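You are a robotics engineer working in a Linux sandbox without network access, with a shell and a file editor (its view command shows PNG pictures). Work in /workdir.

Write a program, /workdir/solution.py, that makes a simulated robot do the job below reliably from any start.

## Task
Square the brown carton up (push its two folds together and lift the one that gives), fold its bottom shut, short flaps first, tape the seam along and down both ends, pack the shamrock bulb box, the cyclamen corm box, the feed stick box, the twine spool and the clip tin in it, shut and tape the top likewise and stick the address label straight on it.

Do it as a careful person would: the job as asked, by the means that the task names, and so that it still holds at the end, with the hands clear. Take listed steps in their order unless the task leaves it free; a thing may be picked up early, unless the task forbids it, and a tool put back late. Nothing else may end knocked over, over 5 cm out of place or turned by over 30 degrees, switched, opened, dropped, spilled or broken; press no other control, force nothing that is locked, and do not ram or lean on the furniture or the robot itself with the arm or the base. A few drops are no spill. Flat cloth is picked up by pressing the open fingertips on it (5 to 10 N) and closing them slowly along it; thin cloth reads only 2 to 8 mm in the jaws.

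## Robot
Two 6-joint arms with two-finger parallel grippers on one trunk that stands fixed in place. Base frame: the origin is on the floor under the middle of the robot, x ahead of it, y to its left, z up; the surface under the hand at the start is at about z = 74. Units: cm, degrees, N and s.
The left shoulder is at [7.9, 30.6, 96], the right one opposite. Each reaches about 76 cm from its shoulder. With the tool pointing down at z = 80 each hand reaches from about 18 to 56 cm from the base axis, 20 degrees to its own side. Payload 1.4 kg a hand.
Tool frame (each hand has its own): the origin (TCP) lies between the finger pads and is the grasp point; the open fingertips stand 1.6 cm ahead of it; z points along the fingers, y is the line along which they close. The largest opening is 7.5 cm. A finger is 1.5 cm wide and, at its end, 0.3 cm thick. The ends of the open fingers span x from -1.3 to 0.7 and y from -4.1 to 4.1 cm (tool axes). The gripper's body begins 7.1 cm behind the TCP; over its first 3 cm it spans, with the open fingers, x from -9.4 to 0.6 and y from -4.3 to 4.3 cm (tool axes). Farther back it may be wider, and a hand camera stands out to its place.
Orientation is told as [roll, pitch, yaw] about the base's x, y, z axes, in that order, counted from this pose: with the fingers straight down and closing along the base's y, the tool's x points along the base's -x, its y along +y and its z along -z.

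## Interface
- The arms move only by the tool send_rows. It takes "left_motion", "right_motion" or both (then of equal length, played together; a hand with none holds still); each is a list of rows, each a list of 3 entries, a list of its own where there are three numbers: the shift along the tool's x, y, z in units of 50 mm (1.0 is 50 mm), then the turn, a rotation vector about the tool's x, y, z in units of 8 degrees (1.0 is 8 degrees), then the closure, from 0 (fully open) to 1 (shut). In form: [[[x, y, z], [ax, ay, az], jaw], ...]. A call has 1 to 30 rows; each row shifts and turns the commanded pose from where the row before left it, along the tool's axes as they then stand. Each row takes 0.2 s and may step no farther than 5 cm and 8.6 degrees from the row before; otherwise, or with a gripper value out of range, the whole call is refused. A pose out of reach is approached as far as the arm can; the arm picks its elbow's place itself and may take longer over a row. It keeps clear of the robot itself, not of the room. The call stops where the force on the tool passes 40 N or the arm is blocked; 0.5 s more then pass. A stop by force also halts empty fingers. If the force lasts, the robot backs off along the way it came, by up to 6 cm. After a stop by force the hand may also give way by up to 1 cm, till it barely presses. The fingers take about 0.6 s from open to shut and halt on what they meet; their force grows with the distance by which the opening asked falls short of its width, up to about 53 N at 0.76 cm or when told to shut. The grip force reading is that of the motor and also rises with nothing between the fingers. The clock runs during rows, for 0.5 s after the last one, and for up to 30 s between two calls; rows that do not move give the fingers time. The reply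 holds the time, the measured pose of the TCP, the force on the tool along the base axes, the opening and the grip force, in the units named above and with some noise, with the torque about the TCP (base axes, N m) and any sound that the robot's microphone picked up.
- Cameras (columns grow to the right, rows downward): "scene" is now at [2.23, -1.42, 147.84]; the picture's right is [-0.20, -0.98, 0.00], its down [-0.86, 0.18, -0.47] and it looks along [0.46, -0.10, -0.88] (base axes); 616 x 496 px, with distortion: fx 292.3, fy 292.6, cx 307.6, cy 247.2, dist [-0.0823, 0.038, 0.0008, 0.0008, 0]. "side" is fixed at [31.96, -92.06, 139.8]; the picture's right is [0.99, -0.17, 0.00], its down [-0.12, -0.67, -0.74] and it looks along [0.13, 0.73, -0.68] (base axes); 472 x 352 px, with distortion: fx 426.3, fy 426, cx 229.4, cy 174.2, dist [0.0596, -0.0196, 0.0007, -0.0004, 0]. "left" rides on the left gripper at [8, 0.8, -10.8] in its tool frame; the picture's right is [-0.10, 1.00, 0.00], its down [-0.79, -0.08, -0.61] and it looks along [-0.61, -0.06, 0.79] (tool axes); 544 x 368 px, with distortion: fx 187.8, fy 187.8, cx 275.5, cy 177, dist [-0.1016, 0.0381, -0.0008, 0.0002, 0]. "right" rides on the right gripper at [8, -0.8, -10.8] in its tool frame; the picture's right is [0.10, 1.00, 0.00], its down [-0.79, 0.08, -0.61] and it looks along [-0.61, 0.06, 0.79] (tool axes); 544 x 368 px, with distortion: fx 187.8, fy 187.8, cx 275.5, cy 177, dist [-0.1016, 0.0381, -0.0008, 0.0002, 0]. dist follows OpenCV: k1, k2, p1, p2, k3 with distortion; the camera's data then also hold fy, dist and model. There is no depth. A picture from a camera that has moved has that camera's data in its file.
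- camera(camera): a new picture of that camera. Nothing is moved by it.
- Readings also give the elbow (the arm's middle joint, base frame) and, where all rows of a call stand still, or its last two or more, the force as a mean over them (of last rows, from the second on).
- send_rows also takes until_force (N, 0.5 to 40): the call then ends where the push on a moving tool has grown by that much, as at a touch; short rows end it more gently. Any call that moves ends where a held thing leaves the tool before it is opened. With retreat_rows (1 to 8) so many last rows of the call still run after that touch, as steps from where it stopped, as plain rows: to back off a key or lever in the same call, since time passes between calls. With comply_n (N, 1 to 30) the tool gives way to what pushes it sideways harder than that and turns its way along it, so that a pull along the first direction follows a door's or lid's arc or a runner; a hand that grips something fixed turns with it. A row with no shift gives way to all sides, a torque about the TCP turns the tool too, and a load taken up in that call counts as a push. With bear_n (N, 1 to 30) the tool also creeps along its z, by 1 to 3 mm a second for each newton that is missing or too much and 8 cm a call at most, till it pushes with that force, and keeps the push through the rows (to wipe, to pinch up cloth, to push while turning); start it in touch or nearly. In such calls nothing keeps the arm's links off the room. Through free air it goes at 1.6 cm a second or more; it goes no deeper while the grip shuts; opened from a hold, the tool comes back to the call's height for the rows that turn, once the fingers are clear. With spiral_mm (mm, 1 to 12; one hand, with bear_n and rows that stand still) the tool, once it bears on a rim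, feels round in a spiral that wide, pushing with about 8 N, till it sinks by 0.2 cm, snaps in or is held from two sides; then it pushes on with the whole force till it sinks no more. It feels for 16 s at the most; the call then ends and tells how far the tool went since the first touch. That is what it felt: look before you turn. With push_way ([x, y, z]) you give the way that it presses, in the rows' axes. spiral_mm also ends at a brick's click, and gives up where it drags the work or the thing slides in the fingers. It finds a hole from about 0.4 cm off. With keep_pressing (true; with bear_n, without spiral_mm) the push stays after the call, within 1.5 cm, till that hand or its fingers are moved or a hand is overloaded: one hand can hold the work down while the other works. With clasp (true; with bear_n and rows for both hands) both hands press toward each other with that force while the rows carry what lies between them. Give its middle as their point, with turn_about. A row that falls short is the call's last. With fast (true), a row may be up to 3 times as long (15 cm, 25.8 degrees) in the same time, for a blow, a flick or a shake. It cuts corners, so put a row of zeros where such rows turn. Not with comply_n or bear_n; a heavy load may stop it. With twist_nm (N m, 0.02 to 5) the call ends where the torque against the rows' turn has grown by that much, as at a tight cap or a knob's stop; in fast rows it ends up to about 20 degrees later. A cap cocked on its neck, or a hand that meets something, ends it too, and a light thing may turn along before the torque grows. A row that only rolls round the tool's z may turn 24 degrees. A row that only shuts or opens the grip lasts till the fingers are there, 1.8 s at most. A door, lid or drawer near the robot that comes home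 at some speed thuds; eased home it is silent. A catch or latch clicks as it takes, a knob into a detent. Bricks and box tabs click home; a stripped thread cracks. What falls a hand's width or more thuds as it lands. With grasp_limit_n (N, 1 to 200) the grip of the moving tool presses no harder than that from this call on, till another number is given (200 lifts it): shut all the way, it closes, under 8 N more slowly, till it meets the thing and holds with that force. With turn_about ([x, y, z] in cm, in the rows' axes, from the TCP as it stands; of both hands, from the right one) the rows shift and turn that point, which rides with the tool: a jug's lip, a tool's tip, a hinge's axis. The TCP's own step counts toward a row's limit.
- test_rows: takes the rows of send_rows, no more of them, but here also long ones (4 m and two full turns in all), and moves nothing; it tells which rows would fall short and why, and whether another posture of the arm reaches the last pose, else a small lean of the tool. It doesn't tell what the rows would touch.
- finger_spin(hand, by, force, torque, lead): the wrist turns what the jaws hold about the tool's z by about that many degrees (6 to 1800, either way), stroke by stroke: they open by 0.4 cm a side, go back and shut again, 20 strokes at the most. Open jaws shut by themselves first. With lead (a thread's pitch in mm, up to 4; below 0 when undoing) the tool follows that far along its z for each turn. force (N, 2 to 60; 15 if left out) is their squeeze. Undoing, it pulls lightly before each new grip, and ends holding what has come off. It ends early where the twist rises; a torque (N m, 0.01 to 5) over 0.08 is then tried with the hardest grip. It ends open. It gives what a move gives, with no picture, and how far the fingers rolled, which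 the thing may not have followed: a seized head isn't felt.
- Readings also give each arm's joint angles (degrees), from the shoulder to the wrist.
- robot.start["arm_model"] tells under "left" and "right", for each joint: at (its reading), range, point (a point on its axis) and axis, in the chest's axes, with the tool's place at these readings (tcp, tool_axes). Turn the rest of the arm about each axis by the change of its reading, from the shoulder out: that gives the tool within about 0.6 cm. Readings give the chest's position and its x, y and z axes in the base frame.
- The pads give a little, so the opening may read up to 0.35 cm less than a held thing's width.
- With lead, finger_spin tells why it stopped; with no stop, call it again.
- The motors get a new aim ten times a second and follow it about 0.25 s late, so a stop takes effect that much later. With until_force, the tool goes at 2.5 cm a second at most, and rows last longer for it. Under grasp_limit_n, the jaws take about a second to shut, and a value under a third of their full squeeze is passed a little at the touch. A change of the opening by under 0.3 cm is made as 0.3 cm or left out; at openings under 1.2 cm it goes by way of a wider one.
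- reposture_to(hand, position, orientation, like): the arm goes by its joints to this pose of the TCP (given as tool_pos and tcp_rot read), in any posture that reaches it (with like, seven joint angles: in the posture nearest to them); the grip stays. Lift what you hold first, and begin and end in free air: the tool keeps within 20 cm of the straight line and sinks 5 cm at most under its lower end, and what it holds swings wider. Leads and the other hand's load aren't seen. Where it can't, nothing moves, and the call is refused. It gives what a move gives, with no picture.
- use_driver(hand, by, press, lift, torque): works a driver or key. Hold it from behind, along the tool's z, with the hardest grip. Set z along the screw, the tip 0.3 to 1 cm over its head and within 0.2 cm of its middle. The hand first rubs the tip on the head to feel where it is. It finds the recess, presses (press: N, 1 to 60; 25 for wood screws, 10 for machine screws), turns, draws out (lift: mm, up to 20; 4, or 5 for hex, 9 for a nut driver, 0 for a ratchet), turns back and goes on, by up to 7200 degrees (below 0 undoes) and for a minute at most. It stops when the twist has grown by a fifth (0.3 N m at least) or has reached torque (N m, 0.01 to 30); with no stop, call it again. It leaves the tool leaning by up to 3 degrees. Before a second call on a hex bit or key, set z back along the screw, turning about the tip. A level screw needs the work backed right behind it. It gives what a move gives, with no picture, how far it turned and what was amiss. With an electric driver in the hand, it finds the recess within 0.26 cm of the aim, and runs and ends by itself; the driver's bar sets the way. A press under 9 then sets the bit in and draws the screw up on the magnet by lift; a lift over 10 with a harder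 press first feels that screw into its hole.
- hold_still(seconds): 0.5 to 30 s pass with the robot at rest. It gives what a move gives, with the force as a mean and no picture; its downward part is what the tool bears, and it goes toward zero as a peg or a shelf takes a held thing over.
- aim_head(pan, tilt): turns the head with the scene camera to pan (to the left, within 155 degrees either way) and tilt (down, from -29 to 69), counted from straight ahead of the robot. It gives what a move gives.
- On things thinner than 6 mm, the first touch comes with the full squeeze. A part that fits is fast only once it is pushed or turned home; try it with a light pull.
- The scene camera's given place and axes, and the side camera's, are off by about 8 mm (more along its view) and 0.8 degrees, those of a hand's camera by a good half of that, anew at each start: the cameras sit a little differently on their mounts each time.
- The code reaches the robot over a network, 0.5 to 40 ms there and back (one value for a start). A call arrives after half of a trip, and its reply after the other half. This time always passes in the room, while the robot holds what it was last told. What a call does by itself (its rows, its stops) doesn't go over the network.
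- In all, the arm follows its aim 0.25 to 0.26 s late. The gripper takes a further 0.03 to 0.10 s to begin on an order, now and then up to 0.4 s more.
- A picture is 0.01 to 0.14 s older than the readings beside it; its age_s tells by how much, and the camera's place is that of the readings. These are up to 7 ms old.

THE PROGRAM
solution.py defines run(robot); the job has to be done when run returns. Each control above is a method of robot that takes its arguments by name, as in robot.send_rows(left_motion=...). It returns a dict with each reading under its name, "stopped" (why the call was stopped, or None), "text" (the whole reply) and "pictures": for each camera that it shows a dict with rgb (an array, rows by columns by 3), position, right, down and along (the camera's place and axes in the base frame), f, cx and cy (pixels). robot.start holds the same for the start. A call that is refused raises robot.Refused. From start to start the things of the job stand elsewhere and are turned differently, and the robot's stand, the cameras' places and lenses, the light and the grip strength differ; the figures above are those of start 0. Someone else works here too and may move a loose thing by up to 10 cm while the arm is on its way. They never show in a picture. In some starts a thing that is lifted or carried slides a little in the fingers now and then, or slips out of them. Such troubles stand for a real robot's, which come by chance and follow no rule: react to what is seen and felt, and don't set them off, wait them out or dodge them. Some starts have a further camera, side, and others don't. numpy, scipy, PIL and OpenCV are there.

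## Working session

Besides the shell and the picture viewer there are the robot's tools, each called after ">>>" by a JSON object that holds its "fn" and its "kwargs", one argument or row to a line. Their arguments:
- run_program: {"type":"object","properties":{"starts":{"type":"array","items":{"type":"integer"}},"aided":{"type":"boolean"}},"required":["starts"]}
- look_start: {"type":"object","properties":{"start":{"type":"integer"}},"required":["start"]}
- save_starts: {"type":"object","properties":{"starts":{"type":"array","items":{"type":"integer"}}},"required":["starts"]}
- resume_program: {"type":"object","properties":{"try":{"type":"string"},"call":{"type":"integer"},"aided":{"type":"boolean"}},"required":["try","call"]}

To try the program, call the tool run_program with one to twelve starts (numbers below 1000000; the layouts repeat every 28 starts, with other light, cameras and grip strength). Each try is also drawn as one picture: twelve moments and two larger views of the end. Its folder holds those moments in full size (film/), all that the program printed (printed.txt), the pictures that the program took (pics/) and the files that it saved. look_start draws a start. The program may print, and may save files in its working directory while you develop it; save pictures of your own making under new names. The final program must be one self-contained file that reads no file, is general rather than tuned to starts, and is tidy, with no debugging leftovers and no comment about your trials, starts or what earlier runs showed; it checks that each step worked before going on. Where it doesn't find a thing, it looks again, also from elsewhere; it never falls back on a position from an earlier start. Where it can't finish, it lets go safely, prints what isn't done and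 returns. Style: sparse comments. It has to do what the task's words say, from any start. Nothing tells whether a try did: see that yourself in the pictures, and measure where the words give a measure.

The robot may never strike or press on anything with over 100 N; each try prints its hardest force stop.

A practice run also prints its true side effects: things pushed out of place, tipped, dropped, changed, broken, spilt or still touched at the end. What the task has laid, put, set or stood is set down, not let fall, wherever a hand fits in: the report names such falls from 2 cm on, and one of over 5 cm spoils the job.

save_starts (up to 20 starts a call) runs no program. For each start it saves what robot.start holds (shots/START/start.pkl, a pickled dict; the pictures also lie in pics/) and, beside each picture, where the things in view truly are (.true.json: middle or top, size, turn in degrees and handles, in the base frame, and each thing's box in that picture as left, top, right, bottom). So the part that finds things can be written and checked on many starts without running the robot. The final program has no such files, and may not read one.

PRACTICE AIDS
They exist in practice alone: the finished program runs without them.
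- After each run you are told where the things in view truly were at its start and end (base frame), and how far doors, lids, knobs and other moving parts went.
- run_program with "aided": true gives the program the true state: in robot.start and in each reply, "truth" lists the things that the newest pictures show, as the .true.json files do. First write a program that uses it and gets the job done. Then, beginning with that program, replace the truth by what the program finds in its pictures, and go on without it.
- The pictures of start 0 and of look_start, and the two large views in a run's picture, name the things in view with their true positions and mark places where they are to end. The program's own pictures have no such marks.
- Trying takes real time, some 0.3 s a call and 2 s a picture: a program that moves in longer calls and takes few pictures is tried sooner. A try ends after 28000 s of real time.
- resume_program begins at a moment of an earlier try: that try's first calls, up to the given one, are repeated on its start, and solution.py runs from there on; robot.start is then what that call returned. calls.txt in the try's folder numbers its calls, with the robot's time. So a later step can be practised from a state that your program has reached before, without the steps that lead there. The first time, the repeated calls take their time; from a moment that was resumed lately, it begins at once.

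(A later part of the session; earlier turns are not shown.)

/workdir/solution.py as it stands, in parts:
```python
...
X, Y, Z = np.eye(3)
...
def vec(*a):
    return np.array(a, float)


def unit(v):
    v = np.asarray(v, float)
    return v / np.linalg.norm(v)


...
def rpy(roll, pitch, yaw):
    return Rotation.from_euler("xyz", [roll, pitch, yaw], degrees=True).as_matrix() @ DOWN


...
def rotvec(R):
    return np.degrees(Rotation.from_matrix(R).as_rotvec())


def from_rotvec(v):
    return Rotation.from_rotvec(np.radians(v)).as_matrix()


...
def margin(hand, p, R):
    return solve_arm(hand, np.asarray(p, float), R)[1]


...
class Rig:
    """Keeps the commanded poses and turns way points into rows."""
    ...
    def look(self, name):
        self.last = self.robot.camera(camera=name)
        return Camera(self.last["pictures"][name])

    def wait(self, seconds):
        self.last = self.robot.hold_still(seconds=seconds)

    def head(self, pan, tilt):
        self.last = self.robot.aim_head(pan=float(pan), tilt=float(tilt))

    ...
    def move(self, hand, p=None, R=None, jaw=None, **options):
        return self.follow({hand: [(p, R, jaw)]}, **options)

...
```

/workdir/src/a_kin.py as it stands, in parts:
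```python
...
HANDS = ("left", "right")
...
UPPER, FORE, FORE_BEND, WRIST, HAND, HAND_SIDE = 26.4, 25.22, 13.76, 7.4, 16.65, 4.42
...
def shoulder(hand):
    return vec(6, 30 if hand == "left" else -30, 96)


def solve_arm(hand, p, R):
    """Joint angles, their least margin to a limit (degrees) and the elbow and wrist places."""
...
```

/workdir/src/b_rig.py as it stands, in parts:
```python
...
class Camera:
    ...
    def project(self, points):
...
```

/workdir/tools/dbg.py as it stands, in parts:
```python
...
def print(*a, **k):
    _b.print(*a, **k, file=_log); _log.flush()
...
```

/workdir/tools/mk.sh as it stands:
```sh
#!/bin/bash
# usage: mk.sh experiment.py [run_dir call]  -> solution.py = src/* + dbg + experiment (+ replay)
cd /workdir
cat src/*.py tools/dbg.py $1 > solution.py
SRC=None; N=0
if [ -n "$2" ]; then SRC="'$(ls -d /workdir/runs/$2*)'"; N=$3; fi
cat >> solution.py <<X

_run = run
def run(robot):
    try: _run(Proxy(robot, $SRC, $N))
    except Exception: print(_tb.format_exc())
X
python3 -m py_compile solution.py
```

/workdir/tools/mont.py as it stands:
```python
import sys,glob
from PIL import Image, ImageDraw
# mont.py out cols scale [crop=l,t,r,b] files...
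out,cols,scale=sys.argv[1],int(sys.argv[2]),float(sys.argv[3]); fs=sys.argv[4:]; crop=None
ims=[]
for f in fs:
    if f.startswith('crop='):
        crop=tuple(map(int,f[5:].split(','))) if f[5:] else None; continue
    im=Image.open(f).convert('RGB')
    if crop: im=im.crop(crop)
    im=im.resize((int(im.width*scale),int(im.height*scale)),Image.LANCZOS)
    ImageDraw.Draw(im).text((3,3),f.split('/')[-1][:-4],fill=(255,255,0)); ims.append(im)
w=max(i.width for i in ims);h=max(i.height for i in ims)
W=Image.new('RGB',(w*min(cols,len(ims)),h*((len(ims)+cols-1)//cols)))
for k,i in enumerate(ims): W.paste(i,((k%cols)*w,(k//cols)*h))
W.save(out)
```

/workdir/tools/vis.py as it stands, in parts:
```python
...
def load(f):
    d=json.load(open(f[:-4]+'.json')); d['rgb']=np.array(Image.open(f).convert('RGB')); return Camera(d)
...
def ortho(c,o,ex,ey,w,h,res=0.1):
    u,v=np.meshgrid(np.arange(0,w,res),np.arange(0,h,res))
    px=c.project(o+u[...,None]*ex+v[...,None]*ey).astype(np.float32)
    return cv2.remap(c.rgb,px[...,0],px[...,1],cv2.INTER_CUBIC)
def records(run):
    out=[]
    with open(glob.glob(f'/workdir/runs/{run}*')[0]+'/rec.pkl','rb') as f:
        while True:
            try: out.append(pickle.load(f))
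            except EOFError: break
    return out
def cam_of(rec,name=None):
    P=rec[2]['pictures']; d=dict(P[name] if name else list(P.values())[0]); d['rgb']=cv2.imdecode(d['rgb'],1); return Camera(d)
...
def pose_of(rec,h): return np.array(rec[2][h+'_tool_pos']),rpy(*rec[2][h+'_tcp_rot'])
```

View /workdir/v/a.png

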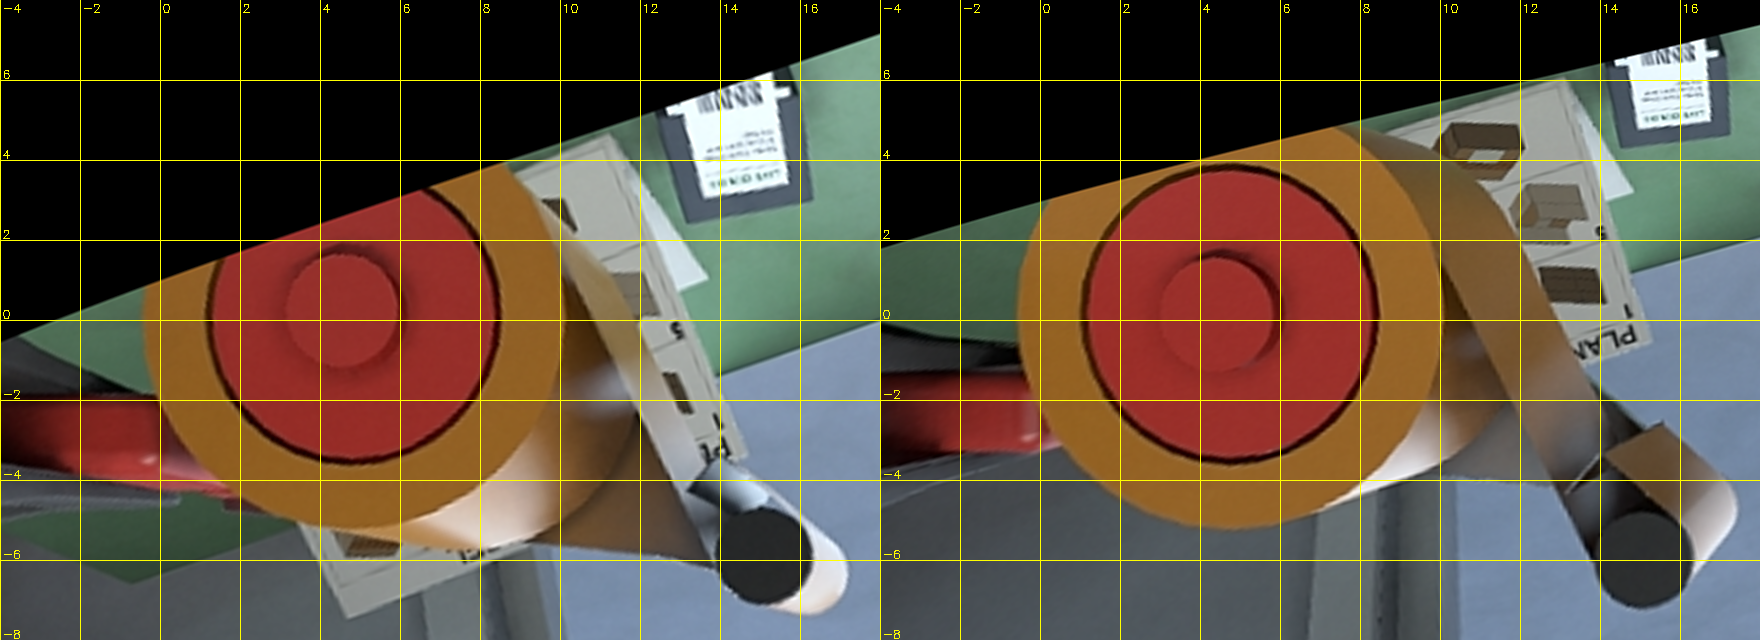

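```bash
cd /workdir
cat > exp/e5.py <<'E'
def run(robot):
    rig=Rig(robot)
    T={t['name']:t for t in robot.start['truth']}
    t=T['brown carton inside']; a=np.radians(t['yaw']); ex=vec(np.cos(a),np.sin(a),0); ey=np.cross(Z,ex)
    mid=vec(*t['top'][:2],75)+ey*4.5+ex*8.5
    rng=np.random.default_rng(1)
    def ok(h,p,R):
        p0,R0=rig.cmd[h]; tw=rotvec(R0.T@R)
        for s in np.linspace(0.1,1,10):
            pp,RR=p0+(p-p0)*s,R0@from_rotvec(tw*s)
            if margin(h,pp,RR)<9 or (pp+RR@vec(8,0,-11))[2]<86 or (pp+RR@vec(-9,0,-8))[2]<86: return False
        return True
    for h,n in(('right',30),('left',22)):
        if h=='right': rig.move('left',vec(25,45,96),rpy(0,0,0),1)
        else: rig.move('right',vec(20,-58,96),rpy(0,0,-45),1)
        rig.head(0,52); rig.look('scene')
        k=0
        while k<n:
            p=vec(rng.uniform(22,52),rng.uniform(-55,0) if h=='right' else rng.uniform(-15,35),rng.uniform(84,110))
            R=rpy(rng.uniform(-45,45),rng.uniform(-50,25),rng.uniform(-100,100))
            c=p+R@vec(8,0,-10.8); d=R.T@unit((mid if h=='right' else mid+vec(0,15,0))-c)
            if d[2]<0.8 or abs(d[0])>0.35 or not ok(h,p,R): continue
            rig.move(h,p,R,1,step=4.5,spin=8.3); rig.wait(0.5); rig.look(h); k+=1
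E
tools/mk.sh exp/e5.py
```

```text
(no output)
```

>>> {"fn": "run_program", "kwargs": {
  "starts": [0,4,12],
  "aided": true
}}

```text
start 0: the program ran to its end; ended at 185 s after 162 calls; force stops 0; side effects: none; picture: runs/009_start0/film.png
truly, at the start (base frame, cm): brown carton middle [42.2, -27.3, 74.2], turned -89.0 degrees; shamrock bulb box middle [46.5, 17.8, 76.0], turned -52.0 degrees; brown carton inside top [37.8, -27.4, 82.8], turned -89.0 degrees; cyclamen corm box middle [48.0, -6.2, 76.0], turned 93.0 degrees; feed stick box middle [40.2, 1.1, 75.2], turned 100.0 degrees; twine spool middle [35.6, -8.7, 75.9], turned -150.0 degrees; clip tin middle [49.7, 4.9, 75.5], turned -59.0 degrees; address label middle [63.3, -5.1, 81.5], turned -101.0 degrees; brown carton left bottom flap middle [33.2, -24.0, 74.9], turned to 0.0 degrees (shut 90.0, open 0.0); brown carton front bottom flap middle [32.8, -27.5, 74.2], turned to 0.0 degrees (shut 90.0, open 0.0); brown carton left wall middle [42.1, -23.8, 74.9], turned to 2.0 degrees (shut 90.0, open 0.0); brown carton back bottom flap middle [33.1, -44.5, 75.2], turned to 0.0 degrees (shut 90.0, open 0.0); brown carton left top flap middle [51.1, -23.7, 74.9], turned to 0.0 degrees (shut 90.0, open 0.0); spider plantlet middle [49.9, 53.3, 79.8], turned 90.0 degrees; brown carton front top flap middle [51.6, -27.2, 74.2], turned to 0.0 degrees (shut 90.0, open 0.0); brown carton back wall middle [42.5, -44.3, 75.2], turned to 178.0 degrees (shut 90.0, open 0.0)
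truly, at the end (base frame, cm): brown carton middle [42.2, -27.3, 74.2], turned -89.0 degrees; shamrock bulb box middle [46.5, 17.8, 76.0], turned -52.0 degrees; brown carton inside top [37.8, -27.4, 82.8], turned -89.0 degrees; cyclamen corm box middle [48.0, -6.2, 76.0], turned 93.0 degrees; feed stick box middle [40.2, 1.1, 75.2], turned 100.0 degrees; twine spool middle [35.6, -8.7, 75.9], turned -150.0 degrees; clip tin middle [49.7, 4.9, 75.5], turned -59.0 degrees; address label middle [63.3, -5.1, 81.5], turned -101.0 degrees; brown carton left bottom flap middle [33.2, -24.0, 74.9], turned to 0.0 degrees (shut 90.0, open 0.0); brown carton front bottom flap middle [32.8, -27.5, 74.2], turned to 0.0 degrees (shut 90.0, open 0.0); brown carton left wall middle [42.1, -23.8, 74.9], turned to 2.0 degrees (shut 90.0, open 0.0); brown carton back bottom flap middle [33.1, -44.5, 75.2], turned to 0.0 degrees (shut 90.0, open 0.0); brown carton left top flap middle [51.1, -23.7, 74.9], turned to 0.0 degrees (shut 90.0, open 0.0); brown carton front top flap middle [51.6, -27.2, 74.2], turned to 0.0 degrees (shut 90.0, open 0.0); label feeder middle [65.9, -5.6, 77.7], turned -101.0 degrees; brown carton right bottom flap middle [33.6, -48.0, 74.5], turned to -0.0 degrees (shut 90.0, open 0.0)
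truly, parts that move: brown carton left bottom flap turns from 90 (shut) to 0 (open) degrees: 0 at the start, 0 to 0 on the way, 0 at the end; brown carton front bottom flap turns from 90 (shut) to 0 (open) degrees: 0 at the start, 0 to 0 on the way, 0 at the end; brown carton left wall turns from 90 (shut) to 0 (open) degrees: 2 at the start, 2 to 2 on the way, 2 at the end; brown carton back bottom flap turns from 90 (shut) to 0 (open) degrees: 0 at the start, 0 to 0 on the way, 0 at the end; brown carton left top flap turns from 90 (shut) to 0 (open) degrees: 0 at the start, 0 to 0 on the way, 0 at the end; brown carton front top flap turns from 90 (shut) to 0 (open) degrees: 0 at the start, 0 to 0 on the way, 0 at the end; brown carton back wall turns from 90 (shut) to 0 (open) degrees: 178 at the start, 178 to 178 on the way, 178 at the end; brown carton right bottom flap turns from 90 (shut) to 0 (open) degrees: -0 at the start, -0 to -0 on the way, -0 at the end

start 4: the program ran to its end; ended at 196 s after 162 calls; force stops 0; side effects: none; picture: runs/009_start4/film.png
truly, at the start (base frame, cm): brown carton middle [49.5, -6.5, 74.2], turned -90.0 degrees; shamrock bulb box middle [50.2, 33.1, 76.0], turned 86.0 degrees; brown carton inside top [45.0, -6.5, 82.8], turned -90.0 degrees; cyclamen corm box middle [58.4, 27.0, 76.0], turned 121.0 degrees; feed stick box middle [41.2, 25.3, 75.2], turned 130.0 degrees; twine spool middle [69.4, 27.5, 75.9], turned 145.0 degrees; clip tin middle [39.6, 13.8, 75.5], turned -174.0 degrees; address label middle [59.0, 14.0, 81.5], turned -90.0 degrees; brown carton front bottom flap middle [40.1, -6.5, 74.2], turned to 0.0 degrees (shut 90.0, open 0.0); brown carton left bottom flap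 middle [40.5, -3.0, 74.9], turned to 0.0 degrees (shut 90.0, open 0.0); brown carton back bottom flap middle [40.1, -23.5, 75.2], turned to 0.0 degrees (shut 90.0, open 0.0); brown carton left wall middle [49.5, -3.0, 74.9], turned to 2.0 degrees (shut 90.0, open 0.0); brown carton right bottom flap middle [40.5, -27.0, 74.5], turned to -0.0 degrees (shut 90.0, open 0.0); brown carton back wall middle [49.5, -23.5, 75.2], turned to 178.0 degrees (shut 90.0, open 0.0); spider plantlet middle [49.9, 73.3, 79.8], turned 90.0 degrees; brown carton right wall middle [49.5, -27.0, 74.5], turned to 2.0 degrees (shut 90.0, open 0.0)
truly, at the end (base frame, cm): shamrock bulb box middle [50.2, 33.1, 76.0], turned 86.0 degrees; brown carton inside top [45.0, -6.5, 82.8], turned -90.0 degrees; cyclamen corm box middle [58.4, 27.0, 76.0], turned 121.0 degrees; feed stick box middle [41.2, 25.3, 75.2], turned 130.0 degrees; twine spool middle [69.4, 27.5, 75.9], turned 145.0 degrees; clip tin middle [39.6, 13.8, 75.5], turned -174.0 degrees; address label middle [59.0, 14.0, 81.5], turned -90.0 degrees; brown carton left bottom flap middle [40.5, -3.0, 74.9], turned to 0.0 degrees (shut 90.0, open 0.0); brown carton front bottom flap middle [40.1, -6.5, 74.2], turned to 0.0 degrees (shut 90.0, open 0.0); brown carton left wall middle [49.5, -3.0, 74.9], turned to 2.0 degrees (shut 90.0, open 0.0); label feeder middle [61.6, 14.0, 77.7], turned -90.0 degrees; brown carton left top flap middle [58.5, -3.0, 74.9], turned to 0.0 degrees (shut 90.0, open 0.0); brown carton front top flap middle [58.9, -6.5, 74.2], turned to 0.0 degrees (shut 90.0, open 0.0); brown carton back bottom flap middle [40.1, -23.5, 75.2], turned to 0.0 degrees (shut 90.0, open 0.0); red tape gun middle [50.4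, -49.1, 76.9], turned 10.0 degrees; brown carton back wall middle [49.5, -23.5, 75.2], turned to 178.0 degrees (shut 90.0, open 0.0)
truly, parts that move: brown carton front bottom flap turns from 90 (shut) to 0 (open) degrees: 0 at the start, 0 to 0 on the way, 0 at the end; brown carton left bottom flap turns from 90 (shut) to 0 (open) degrees: 0 at the start, 0 to 0 on the way, 0 at the end; brown carton back bottom flap turns from 90 (shut) to 0 (open) degrees: 0 at the start, 0 to 0 on the way, 0 at the end; brown carton left wall turns from 90 (shut) to 0 (open) degrees: 2 at the start, 2 to 2 on the way, 2 at the end; brown carton right bottom flap turns from 90 (shut) to 0 (open) degrees: -0 at the start, -0 to -0 on the way, -0 at the end; brown carton back wall turns from 90 (shut) to 0 (open) degrees: 178 at the start, 178 to 178 on the way, 178 at the end; brown carton right wall turns from 90 (shut) to 0 (open) degrees: 2 at the start, 2 to 2 on the way, 2 at the end; brown carton left top flap turns from 90 (shut) to 0 (open) degrees: 0 at the start, 0 to 0 on the way, 0 at the end

start 12: the program ran to its end; ended at 178 s after 162 calls; force stops 0; side effects: none; picture: runs/009_start12/film.png
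truly, at the start (base frame, cm): brown carton middle [48.8, -24.5, 74.2], turned -89.0 degrees; shamrock bulb box middle [43.8, -1.5, 76.0], turned -69.0 degrees; brown carton inside top [44.3, -24.6, 82.8], turned -89.0 degrees; cyclamen corm box middle [52.9, -3.2, 76.0], turned -85.0 degrees; feed stick box middle [44.7, 16.2, 75.2], turned -8.0 degrees; twine spool middle [55.8, 20.2, 75.9], turned 106.0 degrees; clip tin middle [43.0, 7.8, 75.5], turned -4.0 degrees; address label middle [62.0, 4.5, 81.5], turned -87.0 degrees; brown carton left bottom flap middle [39.7, -21.1, 74.9], turned to 0.0 degrees (shut 90.0, open 0.0); brown carton front bottom flap middle [39.4, -24.6, 74.2], turned to 0.0 degrees (shut 90.0, open 0.0); brown carton left wall middle [48.7, -21.0, 74.9], turned to 2.0 degrees (shut 90.0, open 0.0); brown carton back bottom flap middle [39.6, -41.6, 75.2], turned to 0.0 degrees (shut 90.0, open 0.0); brown carton left top flap middle [57.7, -20.9, 74.9], turned to 0.0 degrees (shut 90.0, open 0.0); brown carton front top flap middle [58.2, -24.4, 74.2], turned to 0.0 degrees (shut 90.0, open 0.0); brown carton back wall middle [49.0, -41.5, 75.2], turned to 178.0 degrees (shut 90.0, open 0.0); brown carton right bottom flap middle [40.0, -45.1, 74.5], turned to -0.0 degrees (shut 90.0, open 0.0)
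truly, at the end (base frame, cm): brown carton middle [48.8, -24.5, 74.2], turned -89.0 degrees; shamrock bulb box middle [43.8, -1.5, 76.0], turned -69.0 degrees; brown carton inside top [44.3, -24.6, 82.8], turned -89.0 degrees; cyclamen corm box middle [52.9, -3.2, 76.0], turned -85.0 degrees; feed stick box middle [44.7, 16.2, 75.2], turned -8.0 degrees; twine spool middle [55.8, 20.2, 75.9], turned 106.0 degrees; clip tin middle [43.0, 7.8, 75.5], turned -4.0 degrees; address label middle [62.0, 4.5, 81.5], turned -87.0 degrees; brown carton right bottom flap middle [40.0, -45.1, 74.5], turned to -0.0 degrees (shut 90.0, open 0.0); brown carton back bottom flap middle [39.6, -41.6, 75.2], turned to 0.0 degrees (shut 90.0, open 0.0); brown carton right wall middle [49.0, -45.0, 74.5], turned to 2.0 degrees (shut 90.0, open 0.0); brown carton back wall middle [49.0, -41.5, 75.2], turned to 178.0 degrees (shut 90.0, open 0.0); brown carton left bottom flap middle [39.7, -21.1, 74.9], turned to 0.0 degrees (shut 90.0, open 0.0); brown carton front bottom flap middle [39.4, -24.6, 74.2], turned to 0.0 degrees (shut 90.0, open 0.0)
truly, parts that move: brown carton left bottom flap turns from 90 (shut) to 0 (open) degrees: 0 at the start, 0 to 0 on the way, 0 at the end; brown carton front bottom flap turns from 90 (shut) to 0 (open) degrees: 0 at the start, 0 to 0 on the way, 0 at the end; brown carton left wall turns from 90 (shut) to 0 (open) degrees: 2 at the start, 2 to 2 on the way, 2 at the end; brown carton back bottom flap turns from 90 (shut) to 0 (open) degrees: 0 at the start, 0 to 0 on the way, 0 at the end; brown carton left top flap turns from 90 (shut) to 0 (open) degrees: 0 at the start, 0 to 0 on the way, 0 at the end; brown carton front top flap turns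 from 90 (shut) to 0 (open) degrees: 0 at the start, 0 to 0 on the way, 0 at the end; brown carton back wall turns from 90 (shut) to 0 (open) degrees: 178 at the start, 178 to 178 on the way, 178 at the end; brown carton right bottom flap turns from 90 (shut) to 0 (open) degrees: -0 at the start, -0 to -0 on the way, -0 at the end
```

```bash
cd /workdir; cat > tools/cal.py <<'E'
exec(open('/workdir/tools/vis.py').read())
def feat(c):
    f=cv2.GaussianBlur(c.rgb.astype(np.float32),(0,0),0.6)+3
    return f
def cls(f):
    g=np.log(f[...,1]/f[...,0]); b=np.log(f[...,1]/f[...,2]); v=f.mean(-1)
    green=(g>0.12)&(b>0.1)&(v>35); brown=(g<-0.1)&(g>-0.45)&(b>0.18)&(b<0.75)&(v>70)
    return green,brown
def samp(im,px): return cv2.remap(im,px[...,0].astype(np.float32),px[...,1].astype(np.float32),cv2.INTER_LINEAR,borderMode=cv2.BORDER_REPLICATE)
def edges(c,segs,rng,mask=None):
    f=feat(c); green,brown=cls(f); H,W=green.shape; out=[]
    for si,(a,b,ins,kind) in enumerate(segs):
        t=np.linspace(0.04,0.96,60)[:,None]; P=a+(b-a)*t
        ok=((P-c.pos)@c.R[:,2]>3); px=c.project(P); d=c.project(P+unit(b-a)*.2)-px; n=np.stack([-d[:,1],d[:,0]],1); n/=np.linalg.norm(n,axis=1)[:,None]+1e-9
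        n*=np.sign(((px-c.project(P+ins*.5))*n).sum(1))[:,None]
        s=np.arange(-rng-5,rng+5.01,.5); Q=px[:,None]+n[:,None]*s[None,:,None]
        M=samp((green if kind=='g' else brown).astype(np.float32),Q); F=samp(f,Q)
        bad=(Q[...,0]<2)|(Q[...,0]>W-3)|(Q[...,1]<2)|(Q[...,1]>H-3)
        if mask is not None: bad|=samp(mask.astype(np.float32),Q)>0
        if kind=='g': bad|=samp(cv2.dilate(brown.astype(np.uint8),np.ones((5,5))).astype(np.float32),Q)>0
        for i in np.nonzero(ok)[0]:
            k=np.r_[np.ones(8),0,-np.ones(8)]; sc=np.correlate(M[i],k,'same'); sc[np.convolve(bad[i],np.ones(13),'same')>0]=0; sc[:10]=sc[-10:]=0
            j=np.argmax(sc-np.abs(s)*.02)
            if sc[j]<6: continue
            A,B=F[i,j-9:j-5].mean(0),F[i,j+6:j+10].mean(0); w=np.clip((F[i,j-5:j+6]-B)@(A-B)/((A-B)@(A-B)),0,1)
            out.append((si,t[i,0],*(px[i]+n[i]*(s[j-5]-.25+w.sum()*.5)),*n[i]))
    return np.array(out).reshape(-1,6)
def scene_segs(rs):
    T={t['name']:t for t in rs[0][2]['truth']}
    t=T['brown carton inside']; a=np.radians(t['yaw']); ex=vec(np.cos(a),np.sin(a),0); ey=np.cross(Z,ex); o=vec(*t['top'][:2],0)+ey*4.5
    return o,ex,ey
def segs(o,ex,ey,tb):
    P=lambda s,w,z:o+ex*s+ey*w+Z*z
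    S=[(P(5,-13.7,75.3),P(29,-13.7,75.3),ey,'b'),(P(5,13.7,75.3),P(29,13.7,75.3),-ey,'b'),(P(-12,-13,74.8),P(-12,13,74.8),ex,'b'),(P(29,-13,75.3),P(29,13,75.3),-ex,'b')]
    x0,x1,y0,y1=tb
    S+=[(vec(x1,y0,74),vec(x1,y1,74),-X,'g'),(vec(x0,y0,74),vec(x1,y0,74),Y,'g'),(vec(x0,y1,74),vec(x1,y1,74),-Y,'g')]
    return S
def moved(c,v):
    import copy; d=copy.copy(c); d.R=from_rotvec(v[:3])@c.R; d.pos=c.pos+v[3:]; return d
def resid(c,S,E):
    A=np.array([s[0] for s in S]);B=np.array([s[1] for s in S]); i=E[:,0].astype(int)
    return ((c.project(A[i]+(B[i]-A[i])*E[:,1:2])-E[:,2:4])*E[:,4:6]).sum(1)
def draw(c,S,E=None):
    im=c.rgb.copy()
    for a,b,_,_ in S:
        P=a+(b-a)*np.linspace(0,1,30)[:,None]; P=P[(P-c.pos)@c.R[:,2]>3]
        if len(P)>1: cv2.polylines(im,[(c.project(P)*8).astype(np.int32)],False,(255,255,0),1,cv2.LINE_AA,3)
    if E is not None:
        for e in E: cv2.circle(im,(int(e[2]+.5),int(e[3]+.5)),1,(255,0,0),-1)
    return im
E
cat > /tmp/t.py <<'E'
exec(open('/workdir/tools/cal.py').read())
ims=[]
for run in('009_start0','009_start4','009_start12'):
    rs=records(run); cs=[cam_of(r) for r in rs if r[0]=='camera' and r[1]['camera']=='scene']; c=cs[1]
    im=ortho(c,vec(110,60,74),-Y,-X,170,95,0.28)
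    for y in range(60,-110,-10): cv2.putText(im,str(y),(int((60-y)/.28),10),0,.3,(255,255,0)); cv2.line(im,(int((60-y)/.28),0),(int((60-y)/.28),400),(255,255,0))
    for x in range(110,15,-10): cv2.putText(im,str(x),(0,int((110-x)/.28)),0,.3,(255,255,0));cv2.line(im,(0,int((110-x)/.28)),(700,int((110-x)/.28)),(255,255,0))
    ims.append(im)
Image.fromarray(np.hstack(ims)).save('v/a.png')
E
python3 /tmp/t.py
```

```text
(no output)
```

View /workdir/v/a.png

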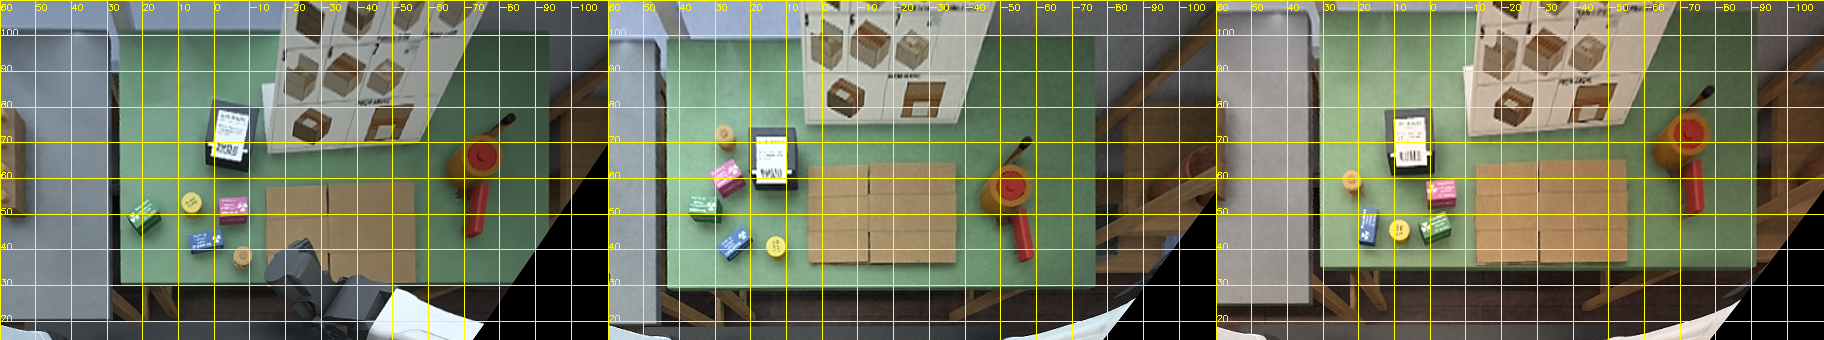

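```bash
cd /workdir; cat > /tmp/t.py <<'E'
exec(open('/workdir/tools/cal.py').read())
res={}
for run,tb in(('009_start0',(29,99,-96,24)),('009_start4',(29,99,-76,44)),('009_start12',(34,104,-91,29))):
    rs=records(run); o,ex,ey=scene_segs(rs); tb=np.array(tb,float)
    idx=[i for i,r in enumerate(rs) if r[0]=='camera']; C=[cam_of(rs[i]) for i in idx]; names=[rs[i][1]['camera'] for i in idx]
    masks={h:cv2.dilate((np.percentile([c.rgb.max(-1) for c,n in zip(C,names) if n==h],75,axis=0)<75).astype(np.uint8),np.ones((7,7))) for h in HANDS}
    V=np.zeros((len(C),6))
    for rng in(30,15,6,4):
        S=segs(o,ex,ey,tb); Es=[edges(moved(c,v),S,rng,masks.get(n)) for c,v,n in zip(C,V,names)]
        for k,(c,E) in enumerate(zip(C,Es)):
            V[k]=least_squares(lambda v:np.r_[resid(moved(c,v),S,E),v[:3]*.1,v[3:]*.4],V[k],loss='soft_l1',f_scale=1).x
    J=[];rows=[]
    # joint refinement of the table
    def f(t):
        S=segs(o,ex,ey,t); out=[]
        for k,(c,E) in enumerate(zip(C,Es)):
            r=resid(moved(c,V[k]),S,E); w=1/np.sqrt(1+(r0[k])**2); out.append(P[k]@np.r_[r*w,np.zeros(6)])
        return np.concatenate(out)
    for it in range(2):
        S=segs(o,ex,ey,tb); r0=[resid(moved(c,v),S,E) for c,v,E in zip(C,V,Es)]; P=[]; cov=[]
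        for k,(c,E) in enumerate(zip(C,Es)):
            Jk=np.stack([(resid(moved(c,V[k]+e*1e-3),S,E)-r0[k])/1e-3 for e in np.eye(6)],1)/np.sqrt(1+r0[k]**2)[:,None]; Jk=np.vstack([Jk,np.diag([.1]*3+[.4]*3)])
            P.append(np.eye(len(Jk))-Jk@np.linalg.pinv(Jk)); cov.append(Jk.T@Jk)
        tb=least_squares(f,tb).x; S=segs(o,ex,ey,tb)
        Es=[edges(moved(c,v),S,4,masks.get(n)) for c,v,n in zip(C,V,names)]
        for k,(c,E) in enumerate(zip(C,Es)):
            V[k]=least_squares(lambda v:np.r_[resid(moved(c,v),S,E),v[:3]*.1,v[3:]*.4],V[k],loss='soft_l1',f_scale=1).x
    print(run,tb)
    res[run]=[]
    for k,i in enumerate(idx):
        n=names[k]; r=resid(moved(C[k],V[k]),S,Es[k]); sd=np.sqrt(np.diag(np.linalg.inv(cov[k])))
        if n=='scene': print('scene',V[k],sd); continue
        p,R=pose_of(rs[i-1],n); q=solve_arm(n,p,R)[0]; dR=from_rotvec(V[k,:3]); pt=C[k].pos+V[k,3:]+dR@(p-C[k].pos)
        res[run].append(dict(h=n,p=p,R=R,q=q,v=V[k],info=cov[k],cam=C[k].pos,rms=np.median(np.abs(r)),E=Es[k],i=i))
        if run=='009_start0' and k%2: print(n[0],len(r),'%.2f'%np.median(np.abs(r)),'q',q.round(0),'rot',V[k,:3].round(1),'dtcp',(pt-p).round(1),'sd',sd.max().round(1))
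    if run=='009_start0': Image.fromarray(np.vstack([np.hstack([draw(moved(C[k],V[k]),S,Es[k]) for k in ks]) for ks in((1,5,9),(35,40,45))])).save('v/a.png')
pickle.dump(res,open('/tmp/cal.pkl','wb'))
E
python3 /tmp/t.py
```

```text
009_start0 [ 33.16  99.73 -95.08  25.36]
scene [-0.43  0.67 -0.34 -0.37 -0.14  0.42] [0.08 0.11 0.09 0.17 0.14 0.14]
r 293 0.22 q [ 48.   4. 118.  46. -38.  65.] rot [ 0.2  1.  -3.2] dtcp [ 0.2 -0.7 -0.5] sd 0.1
r 183 0.34 q [-21.  41.  59.  78.  -7. -13.] rot [ 2.6  1.2 -3.6] dtcp [-0.1  0.7  0. ] sd 0.2
r 157 0.62 q [ -8.  -0. 146. -23.  11.  21.] rot [ 11.6 -11.6  19.8] dtcp [ -6.9 -10.2  -3.9] sd 1.0
r 195 0.19 q [  3. -42. 144.  45. -26.  82.] rot [ 2.8  0.9 -2.7] dtcp [ 0.5 -0.1 -1.1] sd 0.2
r 270 0.48 q [ 12. -13. 115.  60.   1.  -2.] rot [ 1.9  3.  -4.1] dtcp [-0.6 -0.2 -0.1] sd 0.1
r 128 0.42 q [ 19. -27. 114.  58.   4. -39.] rot [ 3.   4.1 -2.9] dtcp [ 0.2 -0.9 -1.4] sd 1.2
r 162 0.30 q [-12. -13. 122.  66.  24. -48.] rot [ 3.1  4.  -3.7] dtcp [-0.4  0.1  0.1] sd 0.3
r 134 0.10 q [ 17.  19. 107.  39. -25. -82.] rot [ 1.7  1.7 -3.4] dtcp [-0.3 -0.6 -0.5] sd 0.3
r 187 0.25 q [-10.   9. 104.  44.  24. -12.] rot [ 3.6  4.  -2.7] dtcp [-0.8  0.1  0.1] sd 0.2
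r 53 0.87 q [  6.   8. 129.  -6. -10. -44.] rot [ 6.2 -6.2 -9.1] dtcp [ 6.2  6.7 -7.4] sd 2.0
r 141 0.30 q [ 22.  33.  93.  50. -40. -36.] rot [ 0.5  1.2 -4. ] dtcp [ 0.  -0.6 -0.3] sd 0.3
r 128 0.32 q [ 26.  -7. 111.  68.   0. -36.] rot [ 0.6  3.4 -4. ] dtcp [-0.5 -1.1  0.2] sd 0.2
r 236 0.31 q [-15. -20. 126.  32.   2. -15.] rot [ 4.7  1.7 -2.1] dtcp [-0.6  0.5 -1. ] sd 0.2
r 149 0.24 q [ 36.   8. 101.  56. -36. -18.] rot [ 0.8  1.4 -3.2] dtcp [-0.5 -0.8 -0.3] sd 0.3
r 160 0.18 q [-47.  -4.  96.  50.  21.  44.] rot [ 6.2  0.3 -2.7] dtcp [ 0.6  0.7 -0.5] sd 0.2
scene [-0.32  0.48 -0.2  -0.91 -0.47  0.32] [0.06 0.1  0.09 0.17 0.12 0.13]
l 151 0.23 q [ -8.  27. 106.  50. -28. -42.] rot [-2.3 -3.1 -4.3] dtcp [ 1.4 -1.2 -0.9] sd 0.4
l 240 0.28 q [-63.   0. 107.  38.   7. -20.] rot [ 1.2 -1.1 -4.3] dtcp [ 0.4  0.9 -0.3] sd 0.4
l 270 0.20 q [-59.  38.  68.  32.  30.  13.] rot [ 2.7 -0.5 -3.3] dtcp [ 0.   0.6 -0.6] sd 0.1
l 12 0.76 q [ -56.   25.   88.   53.   -3. -103.] rot [-1.3 -1.4  1.7] dtcp [ 0.2 -0.1  0. ] sd 7.9
l 186 0.21 q [-38.  28. 109.   7. -14. -68.] rot [ 0.8 -2.1 -3.5] dtcp [-0.7  0.4 -0.1] sd 0.2
l 186 1.55 q [-65.  24.  97.  24.  30. -69.] rot [ -0.7 -13.2   0.4] dtcp [-10.   -1.2  -8.1] sd 0.6
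l 119 0.25 q [-53.  15.  81.  68.  24. -91.] rot [ 2.3  0.8 -2.6] dtcp [-0.7 -1.  -0.4] sd 0.6
l 164 0.11 q [-43.  45.  65.  29.   6. -29.] rot [ 1.8 -1.1 -3.7] dtcp [-0.6  0.7 -0.5] sd 0.2
l 127 0.15 q [-45.   8.  97.  24.   9. -53.] rot [ 2.4 -1.5 -3.6] dtcp [-0.6  0.6 -0.4] sd 0.2
l 272 0.36 q [  7.  33.  92.  53. -44.  23.] rot [-1.  -4.4 -1.4] dtcp [-1.8 -0.7 -0.6] sd 0.4
l 202 0.21 q [-47.  13. 103.  29.  13. -65.] rot [ 1.8 -0.6 -3.4] dtcp [-1.2 -0.  -0.2] sd 0.1
009_start4 [ 29.68  99.48 -75.09  45.12]
scene [ 0.1   0.32 -0.15  0.    1.34  0.67] [0.08 0.12 0.1  0.16 0.15 0.14]
scene [ 0.17  0.26 -0.16 -0.04  1.23  0.57] [0.06 0.1  0.09 0.14 0.13 0.12]
009_start12 [ 41.08 104.49 -89.84  30.29]
scene [-0.05  0.57  0.08  0.22 -0.27 -0.63] [0.08 0.12 0.1  0.18 0.16 0.16]
scene [ 0.02  0.58  0.04  0.3  -0.33 -0.63] [0.06 0.11 0.1  0.16 0.13 0.15]
```

View /workdir/v/a.png

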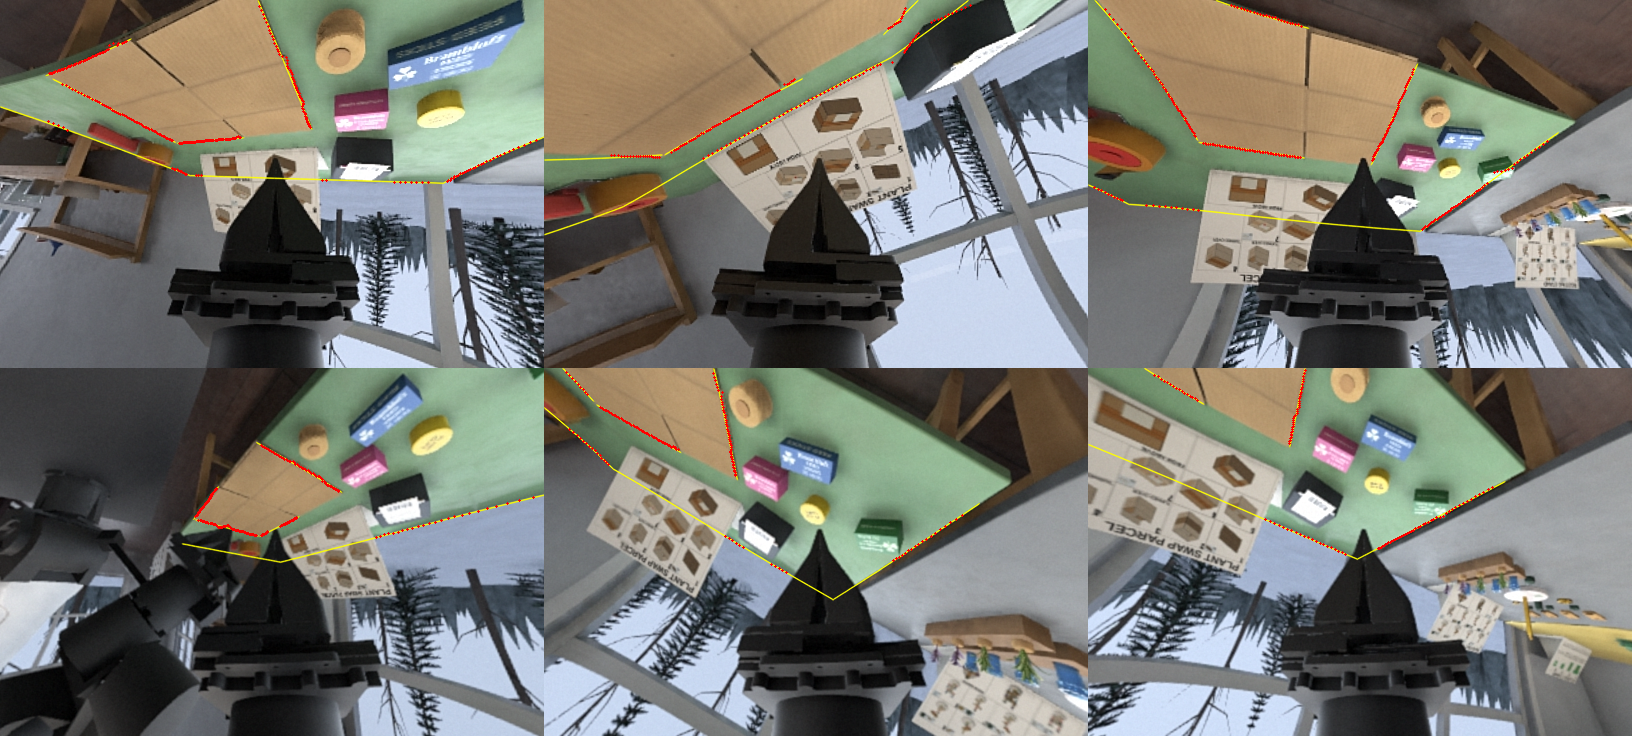

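```bash
cd /workdir; cat > /tmp/t2.py <<'E'
exec(open('/workdir/tools/cal.py').read())
res=pickle.load(open('/tmp/cal.pkl','rb'))
def axes(h,q):
    q=np.radians(q); u=vec(np.cos(q[0]),np.sin(q[0]),0); n=np.cross(Z,u); d=lambda a:u*np.sin(a)+Z*np.cos(a)
    s=shoulder(h); j2=s+2*u; j3=j2+UPPER*d(q[1]); j4=j3+FORE*d(q[1]+q[2]-np.radians(FORE_BEND)); pt=q[1]+q[2]+q[3]; w=j4+WRIST*d(pt)
    x0=u*np.cos(pt)-Z*np.sin(pt); z=d(pt)*np.cos(q[4])+n*np.sin(q[4])
    return np.array([s,j2,j3,j4,w,w]),np.array([Z,n,n,n,-x0,z])
def gtorque(h,q):
    P,A=axes(h,q); ms=[(1.5,(P[1]+P[2])/2,2),(1.0,(P[2]+P[3])/2,3),(.45,P[3]*.3+P[4]*.7,4),(.8,P[4]+A[5]*5,6)]
    return np.array([sum(np.cross(c-P[j],-Z*m*9.81/100)@A[j] for m,c,k in ms if j<k) for j in range(6)])
def jac(h,q,c):
    P,A=axes(h,q); return np.vstack([A.T,np.cross(A,c-P).T*np.pi/180])
if __name__=='__main__':
  for run,L in res.items():
    for h in HANDS:
        D=[d for d in L if d['h']==h and d['rms']<.5 and len(d['E'])>110 and np.abs(d['v'][3:]).max()<3.5 and np.abs(d['v'][:3]).max()<9]
        for model in('off','off+grav','off+grav+sign','tip'):
            A=[];b=[];W=[]
            for d in D:
                J=jac(h,d['q'],d['cam']); t=gtorque(h,d['q']); M=np.zeros((6,6)); M[:3,:3]=d['R'];M[3:,3:]=d['R']
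                if model=='tip':
                    Jt=np.vstack([J[:3],np.cross(J[:3].T,d['cam']-d['p']).T*np.pi/180]); cols=[J,M,(J*t)[:,1:5],Jt]
                else: cols=[J,M]+([(J*t)[:,1:5]] if 'grav' in model else [])+([(J*np.tanh(t*10))[:,3:5]] if 'sign' in model else [])
                A.append(np.hstack(cols)); b.append(d['v']); W.append(np.linalg.cholesky(np.linalg.inv(np.linalg.inv(d['info'])+np.diag([.15]*3+[.1]*3)**2)).T)
            n=A[0].shape[1]; pri=np.r_[[1/4]*6,[1/.5]*3,[1/.3]*3,[1/3]*(n-12)]
            s=least_squares(lambda x:np.r_[np.concatenate([w@(a@x-y) for a,y,w in zip(A,b,W)]),x*pri],np.zeros(n),loss='soft_l1')
            e=np.array([a@s.x-y for a,y in zip(A,b)])
            print(run[4:],h[0],len(D),model,'cost %.0f'%s.cost,'mad',np.median(np.abs(e),0),'off',s.x[:6].round(1),'rest',s.x[12:].round(1))
E
python3 /tmp/t2.py
```

```text
start0 l 18 off cost 71 mad [0.14 0.09 0.22 0.18 0.16 0.14] off [ 0.4  0.3  0.1 -0.4 -1.1  4.4] rest []
start0 l 18 off+grav cost 61 mad [0.13 0.1  0.19 0.17 0.13 0.13] off [ 0.4 -0.5 -0.3 -0.4 -1.1  4.4] rest [0.1 0.1 0.7 0.4]
start0 l 18 off+grav+sign cost 59 mad [0.13 0.08 0.16 0.17 0.14 0.12] off [ 0.4 -0.5  0.  -0.6 -1.1  4.4] rest [ 0.1  0.   0.6 -2.   0.2  0.4]
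start0 l 18 tip cost 56 mad [0.16 0.1  0.14 0.15 0.12 0.18] off [ 0.4 -0.6  0.2 -0.5 -1.7  4.4] rest [0.1 0.  0.7 0.7 0.3 0.  0.  0.  0.6 0.3]
start0 r 25 off cost 230 mad [0.52 0.13 0.25 0.38 0.37 0.2 ] off [-0.4  1.3 -3.2  4.6  1.1  3.9] rest []
start0 r 25 off+grav cost 198 mad [0.34 0.24 0.23 0.33 0.33 0.21] off [-0.7  2.3 -5.5  3.8  1.3  3.8] rest [-0.1  0.6 -0.5 -2.3]
start0 r 25 off+grav+sign cost 195 mad [0.3  0.21 0.26 0.33 0.36 0.19] off [-0.7  2.3 -5.9  4.2  1.4  3.8] rest [-0.1  0.7 -0.4 -6.8 -0.4  0.9]
start0 r 25 tip cost 165 mad [0.36 0.19 0.25 0.23 0.3  0.28] off [-0.  -1.1 -1.4 -0.5 -0.1  3.6] rest [ 0.   0.5  0.1 -2.6 -0.4  1.2  1.2  1.2  1.6  0.5]
start4 l 18 off cost 59 mad [0.25 0.13 0.17 0.17 0.2  0.05] off [-1.   0.1 -0.4  1.2  3.7 -1. ] rest []
start4 l 18 off+grav cost 54 mad [0.21 0.09 0.2  0.19 0.16 0.04] off [-1.  -0.1 -0.6  1.   3.7 -0.9] rest [0.  0.  0.6 0.1]
start4 l 18 off+grav+sign cost 53 mad [0.24 0.09 0.18 0.19 0.17 0.04] off [-1.  -0.1 -0.5  1.1  3.7 -0.9] rest [ 0.  -0.   0.6 -1.4 -0.   0.3]
start4 l 18 tip cost 52 mad [0.22 0.09 0.21 0.17 0.15 0.03] off [-0.9 -0.7 -0.3  0.3  3.3 -0.3] rest [ 0.1  0.1  0.5  0.   0.1  0.2  0.2  0.2  0.4 -0.5]
start4 r 27 off cost 68 mad [0.09 0.15 0.16 0.13 0.22 0.12] off [-0.2 -0.4  0.7 -0.7  0.4  1.2] rest []
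start4 r 27 off+grav cost 59 mad [0.05 0.14 0.17 0.11 0.23 0.14] off [-0.2 -0.8  0.7 -0.7  0.4  1.2] rest [ 0.1 -0.   0.4  0.1]
start4 r 27 off+grav+sign cost 58 mad [0.07 0.16 0.16 0.11 0.22 0.14] off [-0.2 -0.8  0.6 -0.9  0.4  1.2] rest [ 0.1  0.   0.2  0.5  0.2 -0.1]
start4 r 27 tip cost 58 mad [0.05 0.15 0.14 0.12 0.19 0.13] off [-0.3 -0.4  0.3 -0.2  0.4  1.6] rest [ 0.1 -0.   0.3  0.1  0.2 -0.2 -0.2 -0.2 -0.  -0.3]
start12 l 19 off cost 66 mad [0.18 0.09 0.25 0.23 0.21 0.16] off [ 0.5  0.9 -0.1  1.8  0.1 -2.7] rest []
start12 l 19 off+grav cost 60 mad [0.19 0.08 0.17 0.17 0.18 0.18] off [ 0.5  0.3 -1.7  2.   0.1 -2.7] rest [0.  0.3 0.3 0.6]
start12 l 19 off+grav+sign cost 58 mad [0.14 0.13 0.19 0.18 0.16 0.17] off [ 0.5  0.3 -1.3  1.8  0.1 -2.7] rest [ 0.   0.2  0.3 -2.6  0.3  0.6]
start12 l 19 tip cost 52 mad [0.11 0.1  0.18 0.15 0.13 0.22] off [ 0.6 -0.9 -2.2  0.2  0.1 -2.4] rest [ 0.1  0.7  0.1  0.5 -0.5  0.5  0.5  0.5  0.1 -0.5]
start12 r 29 off cost 143 mad [0.15 0.17 0.29 0.25 0.38 0.27] off [-0.8 -0.9  1.7 -2.6  2.1 -2.1] rest []
start12 r 29 off+grav cost 130 mad [0.14 0.23 0.27 0.21 0.37 0.26] off [-0.7 -1.5  1.4 -2.3  2.1 -2. ] rest [0.1 0.1 0.  0.3]
start12 r 29 off+grav+sign cost 128 mad [0.14 0.23 0.26 0.21 0.37 0.26] off [-0.8 -1.5  2.  -2.7  2.1 -2.1] rest [ 0.1 -0.1 -0.1 -0.8  0.3  0.2]
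start12 r 29 tip cost 120 mad [0.14 0.19 0.26 0.18 0.37 0.23] off [-1.1 -0.7  0.9 -1.4  2.4 -2.4] rest [ 0.1  0.  -0.1  0.2  0.6 -0.3 -0.3 -0.3 -0.4  0.6]
```

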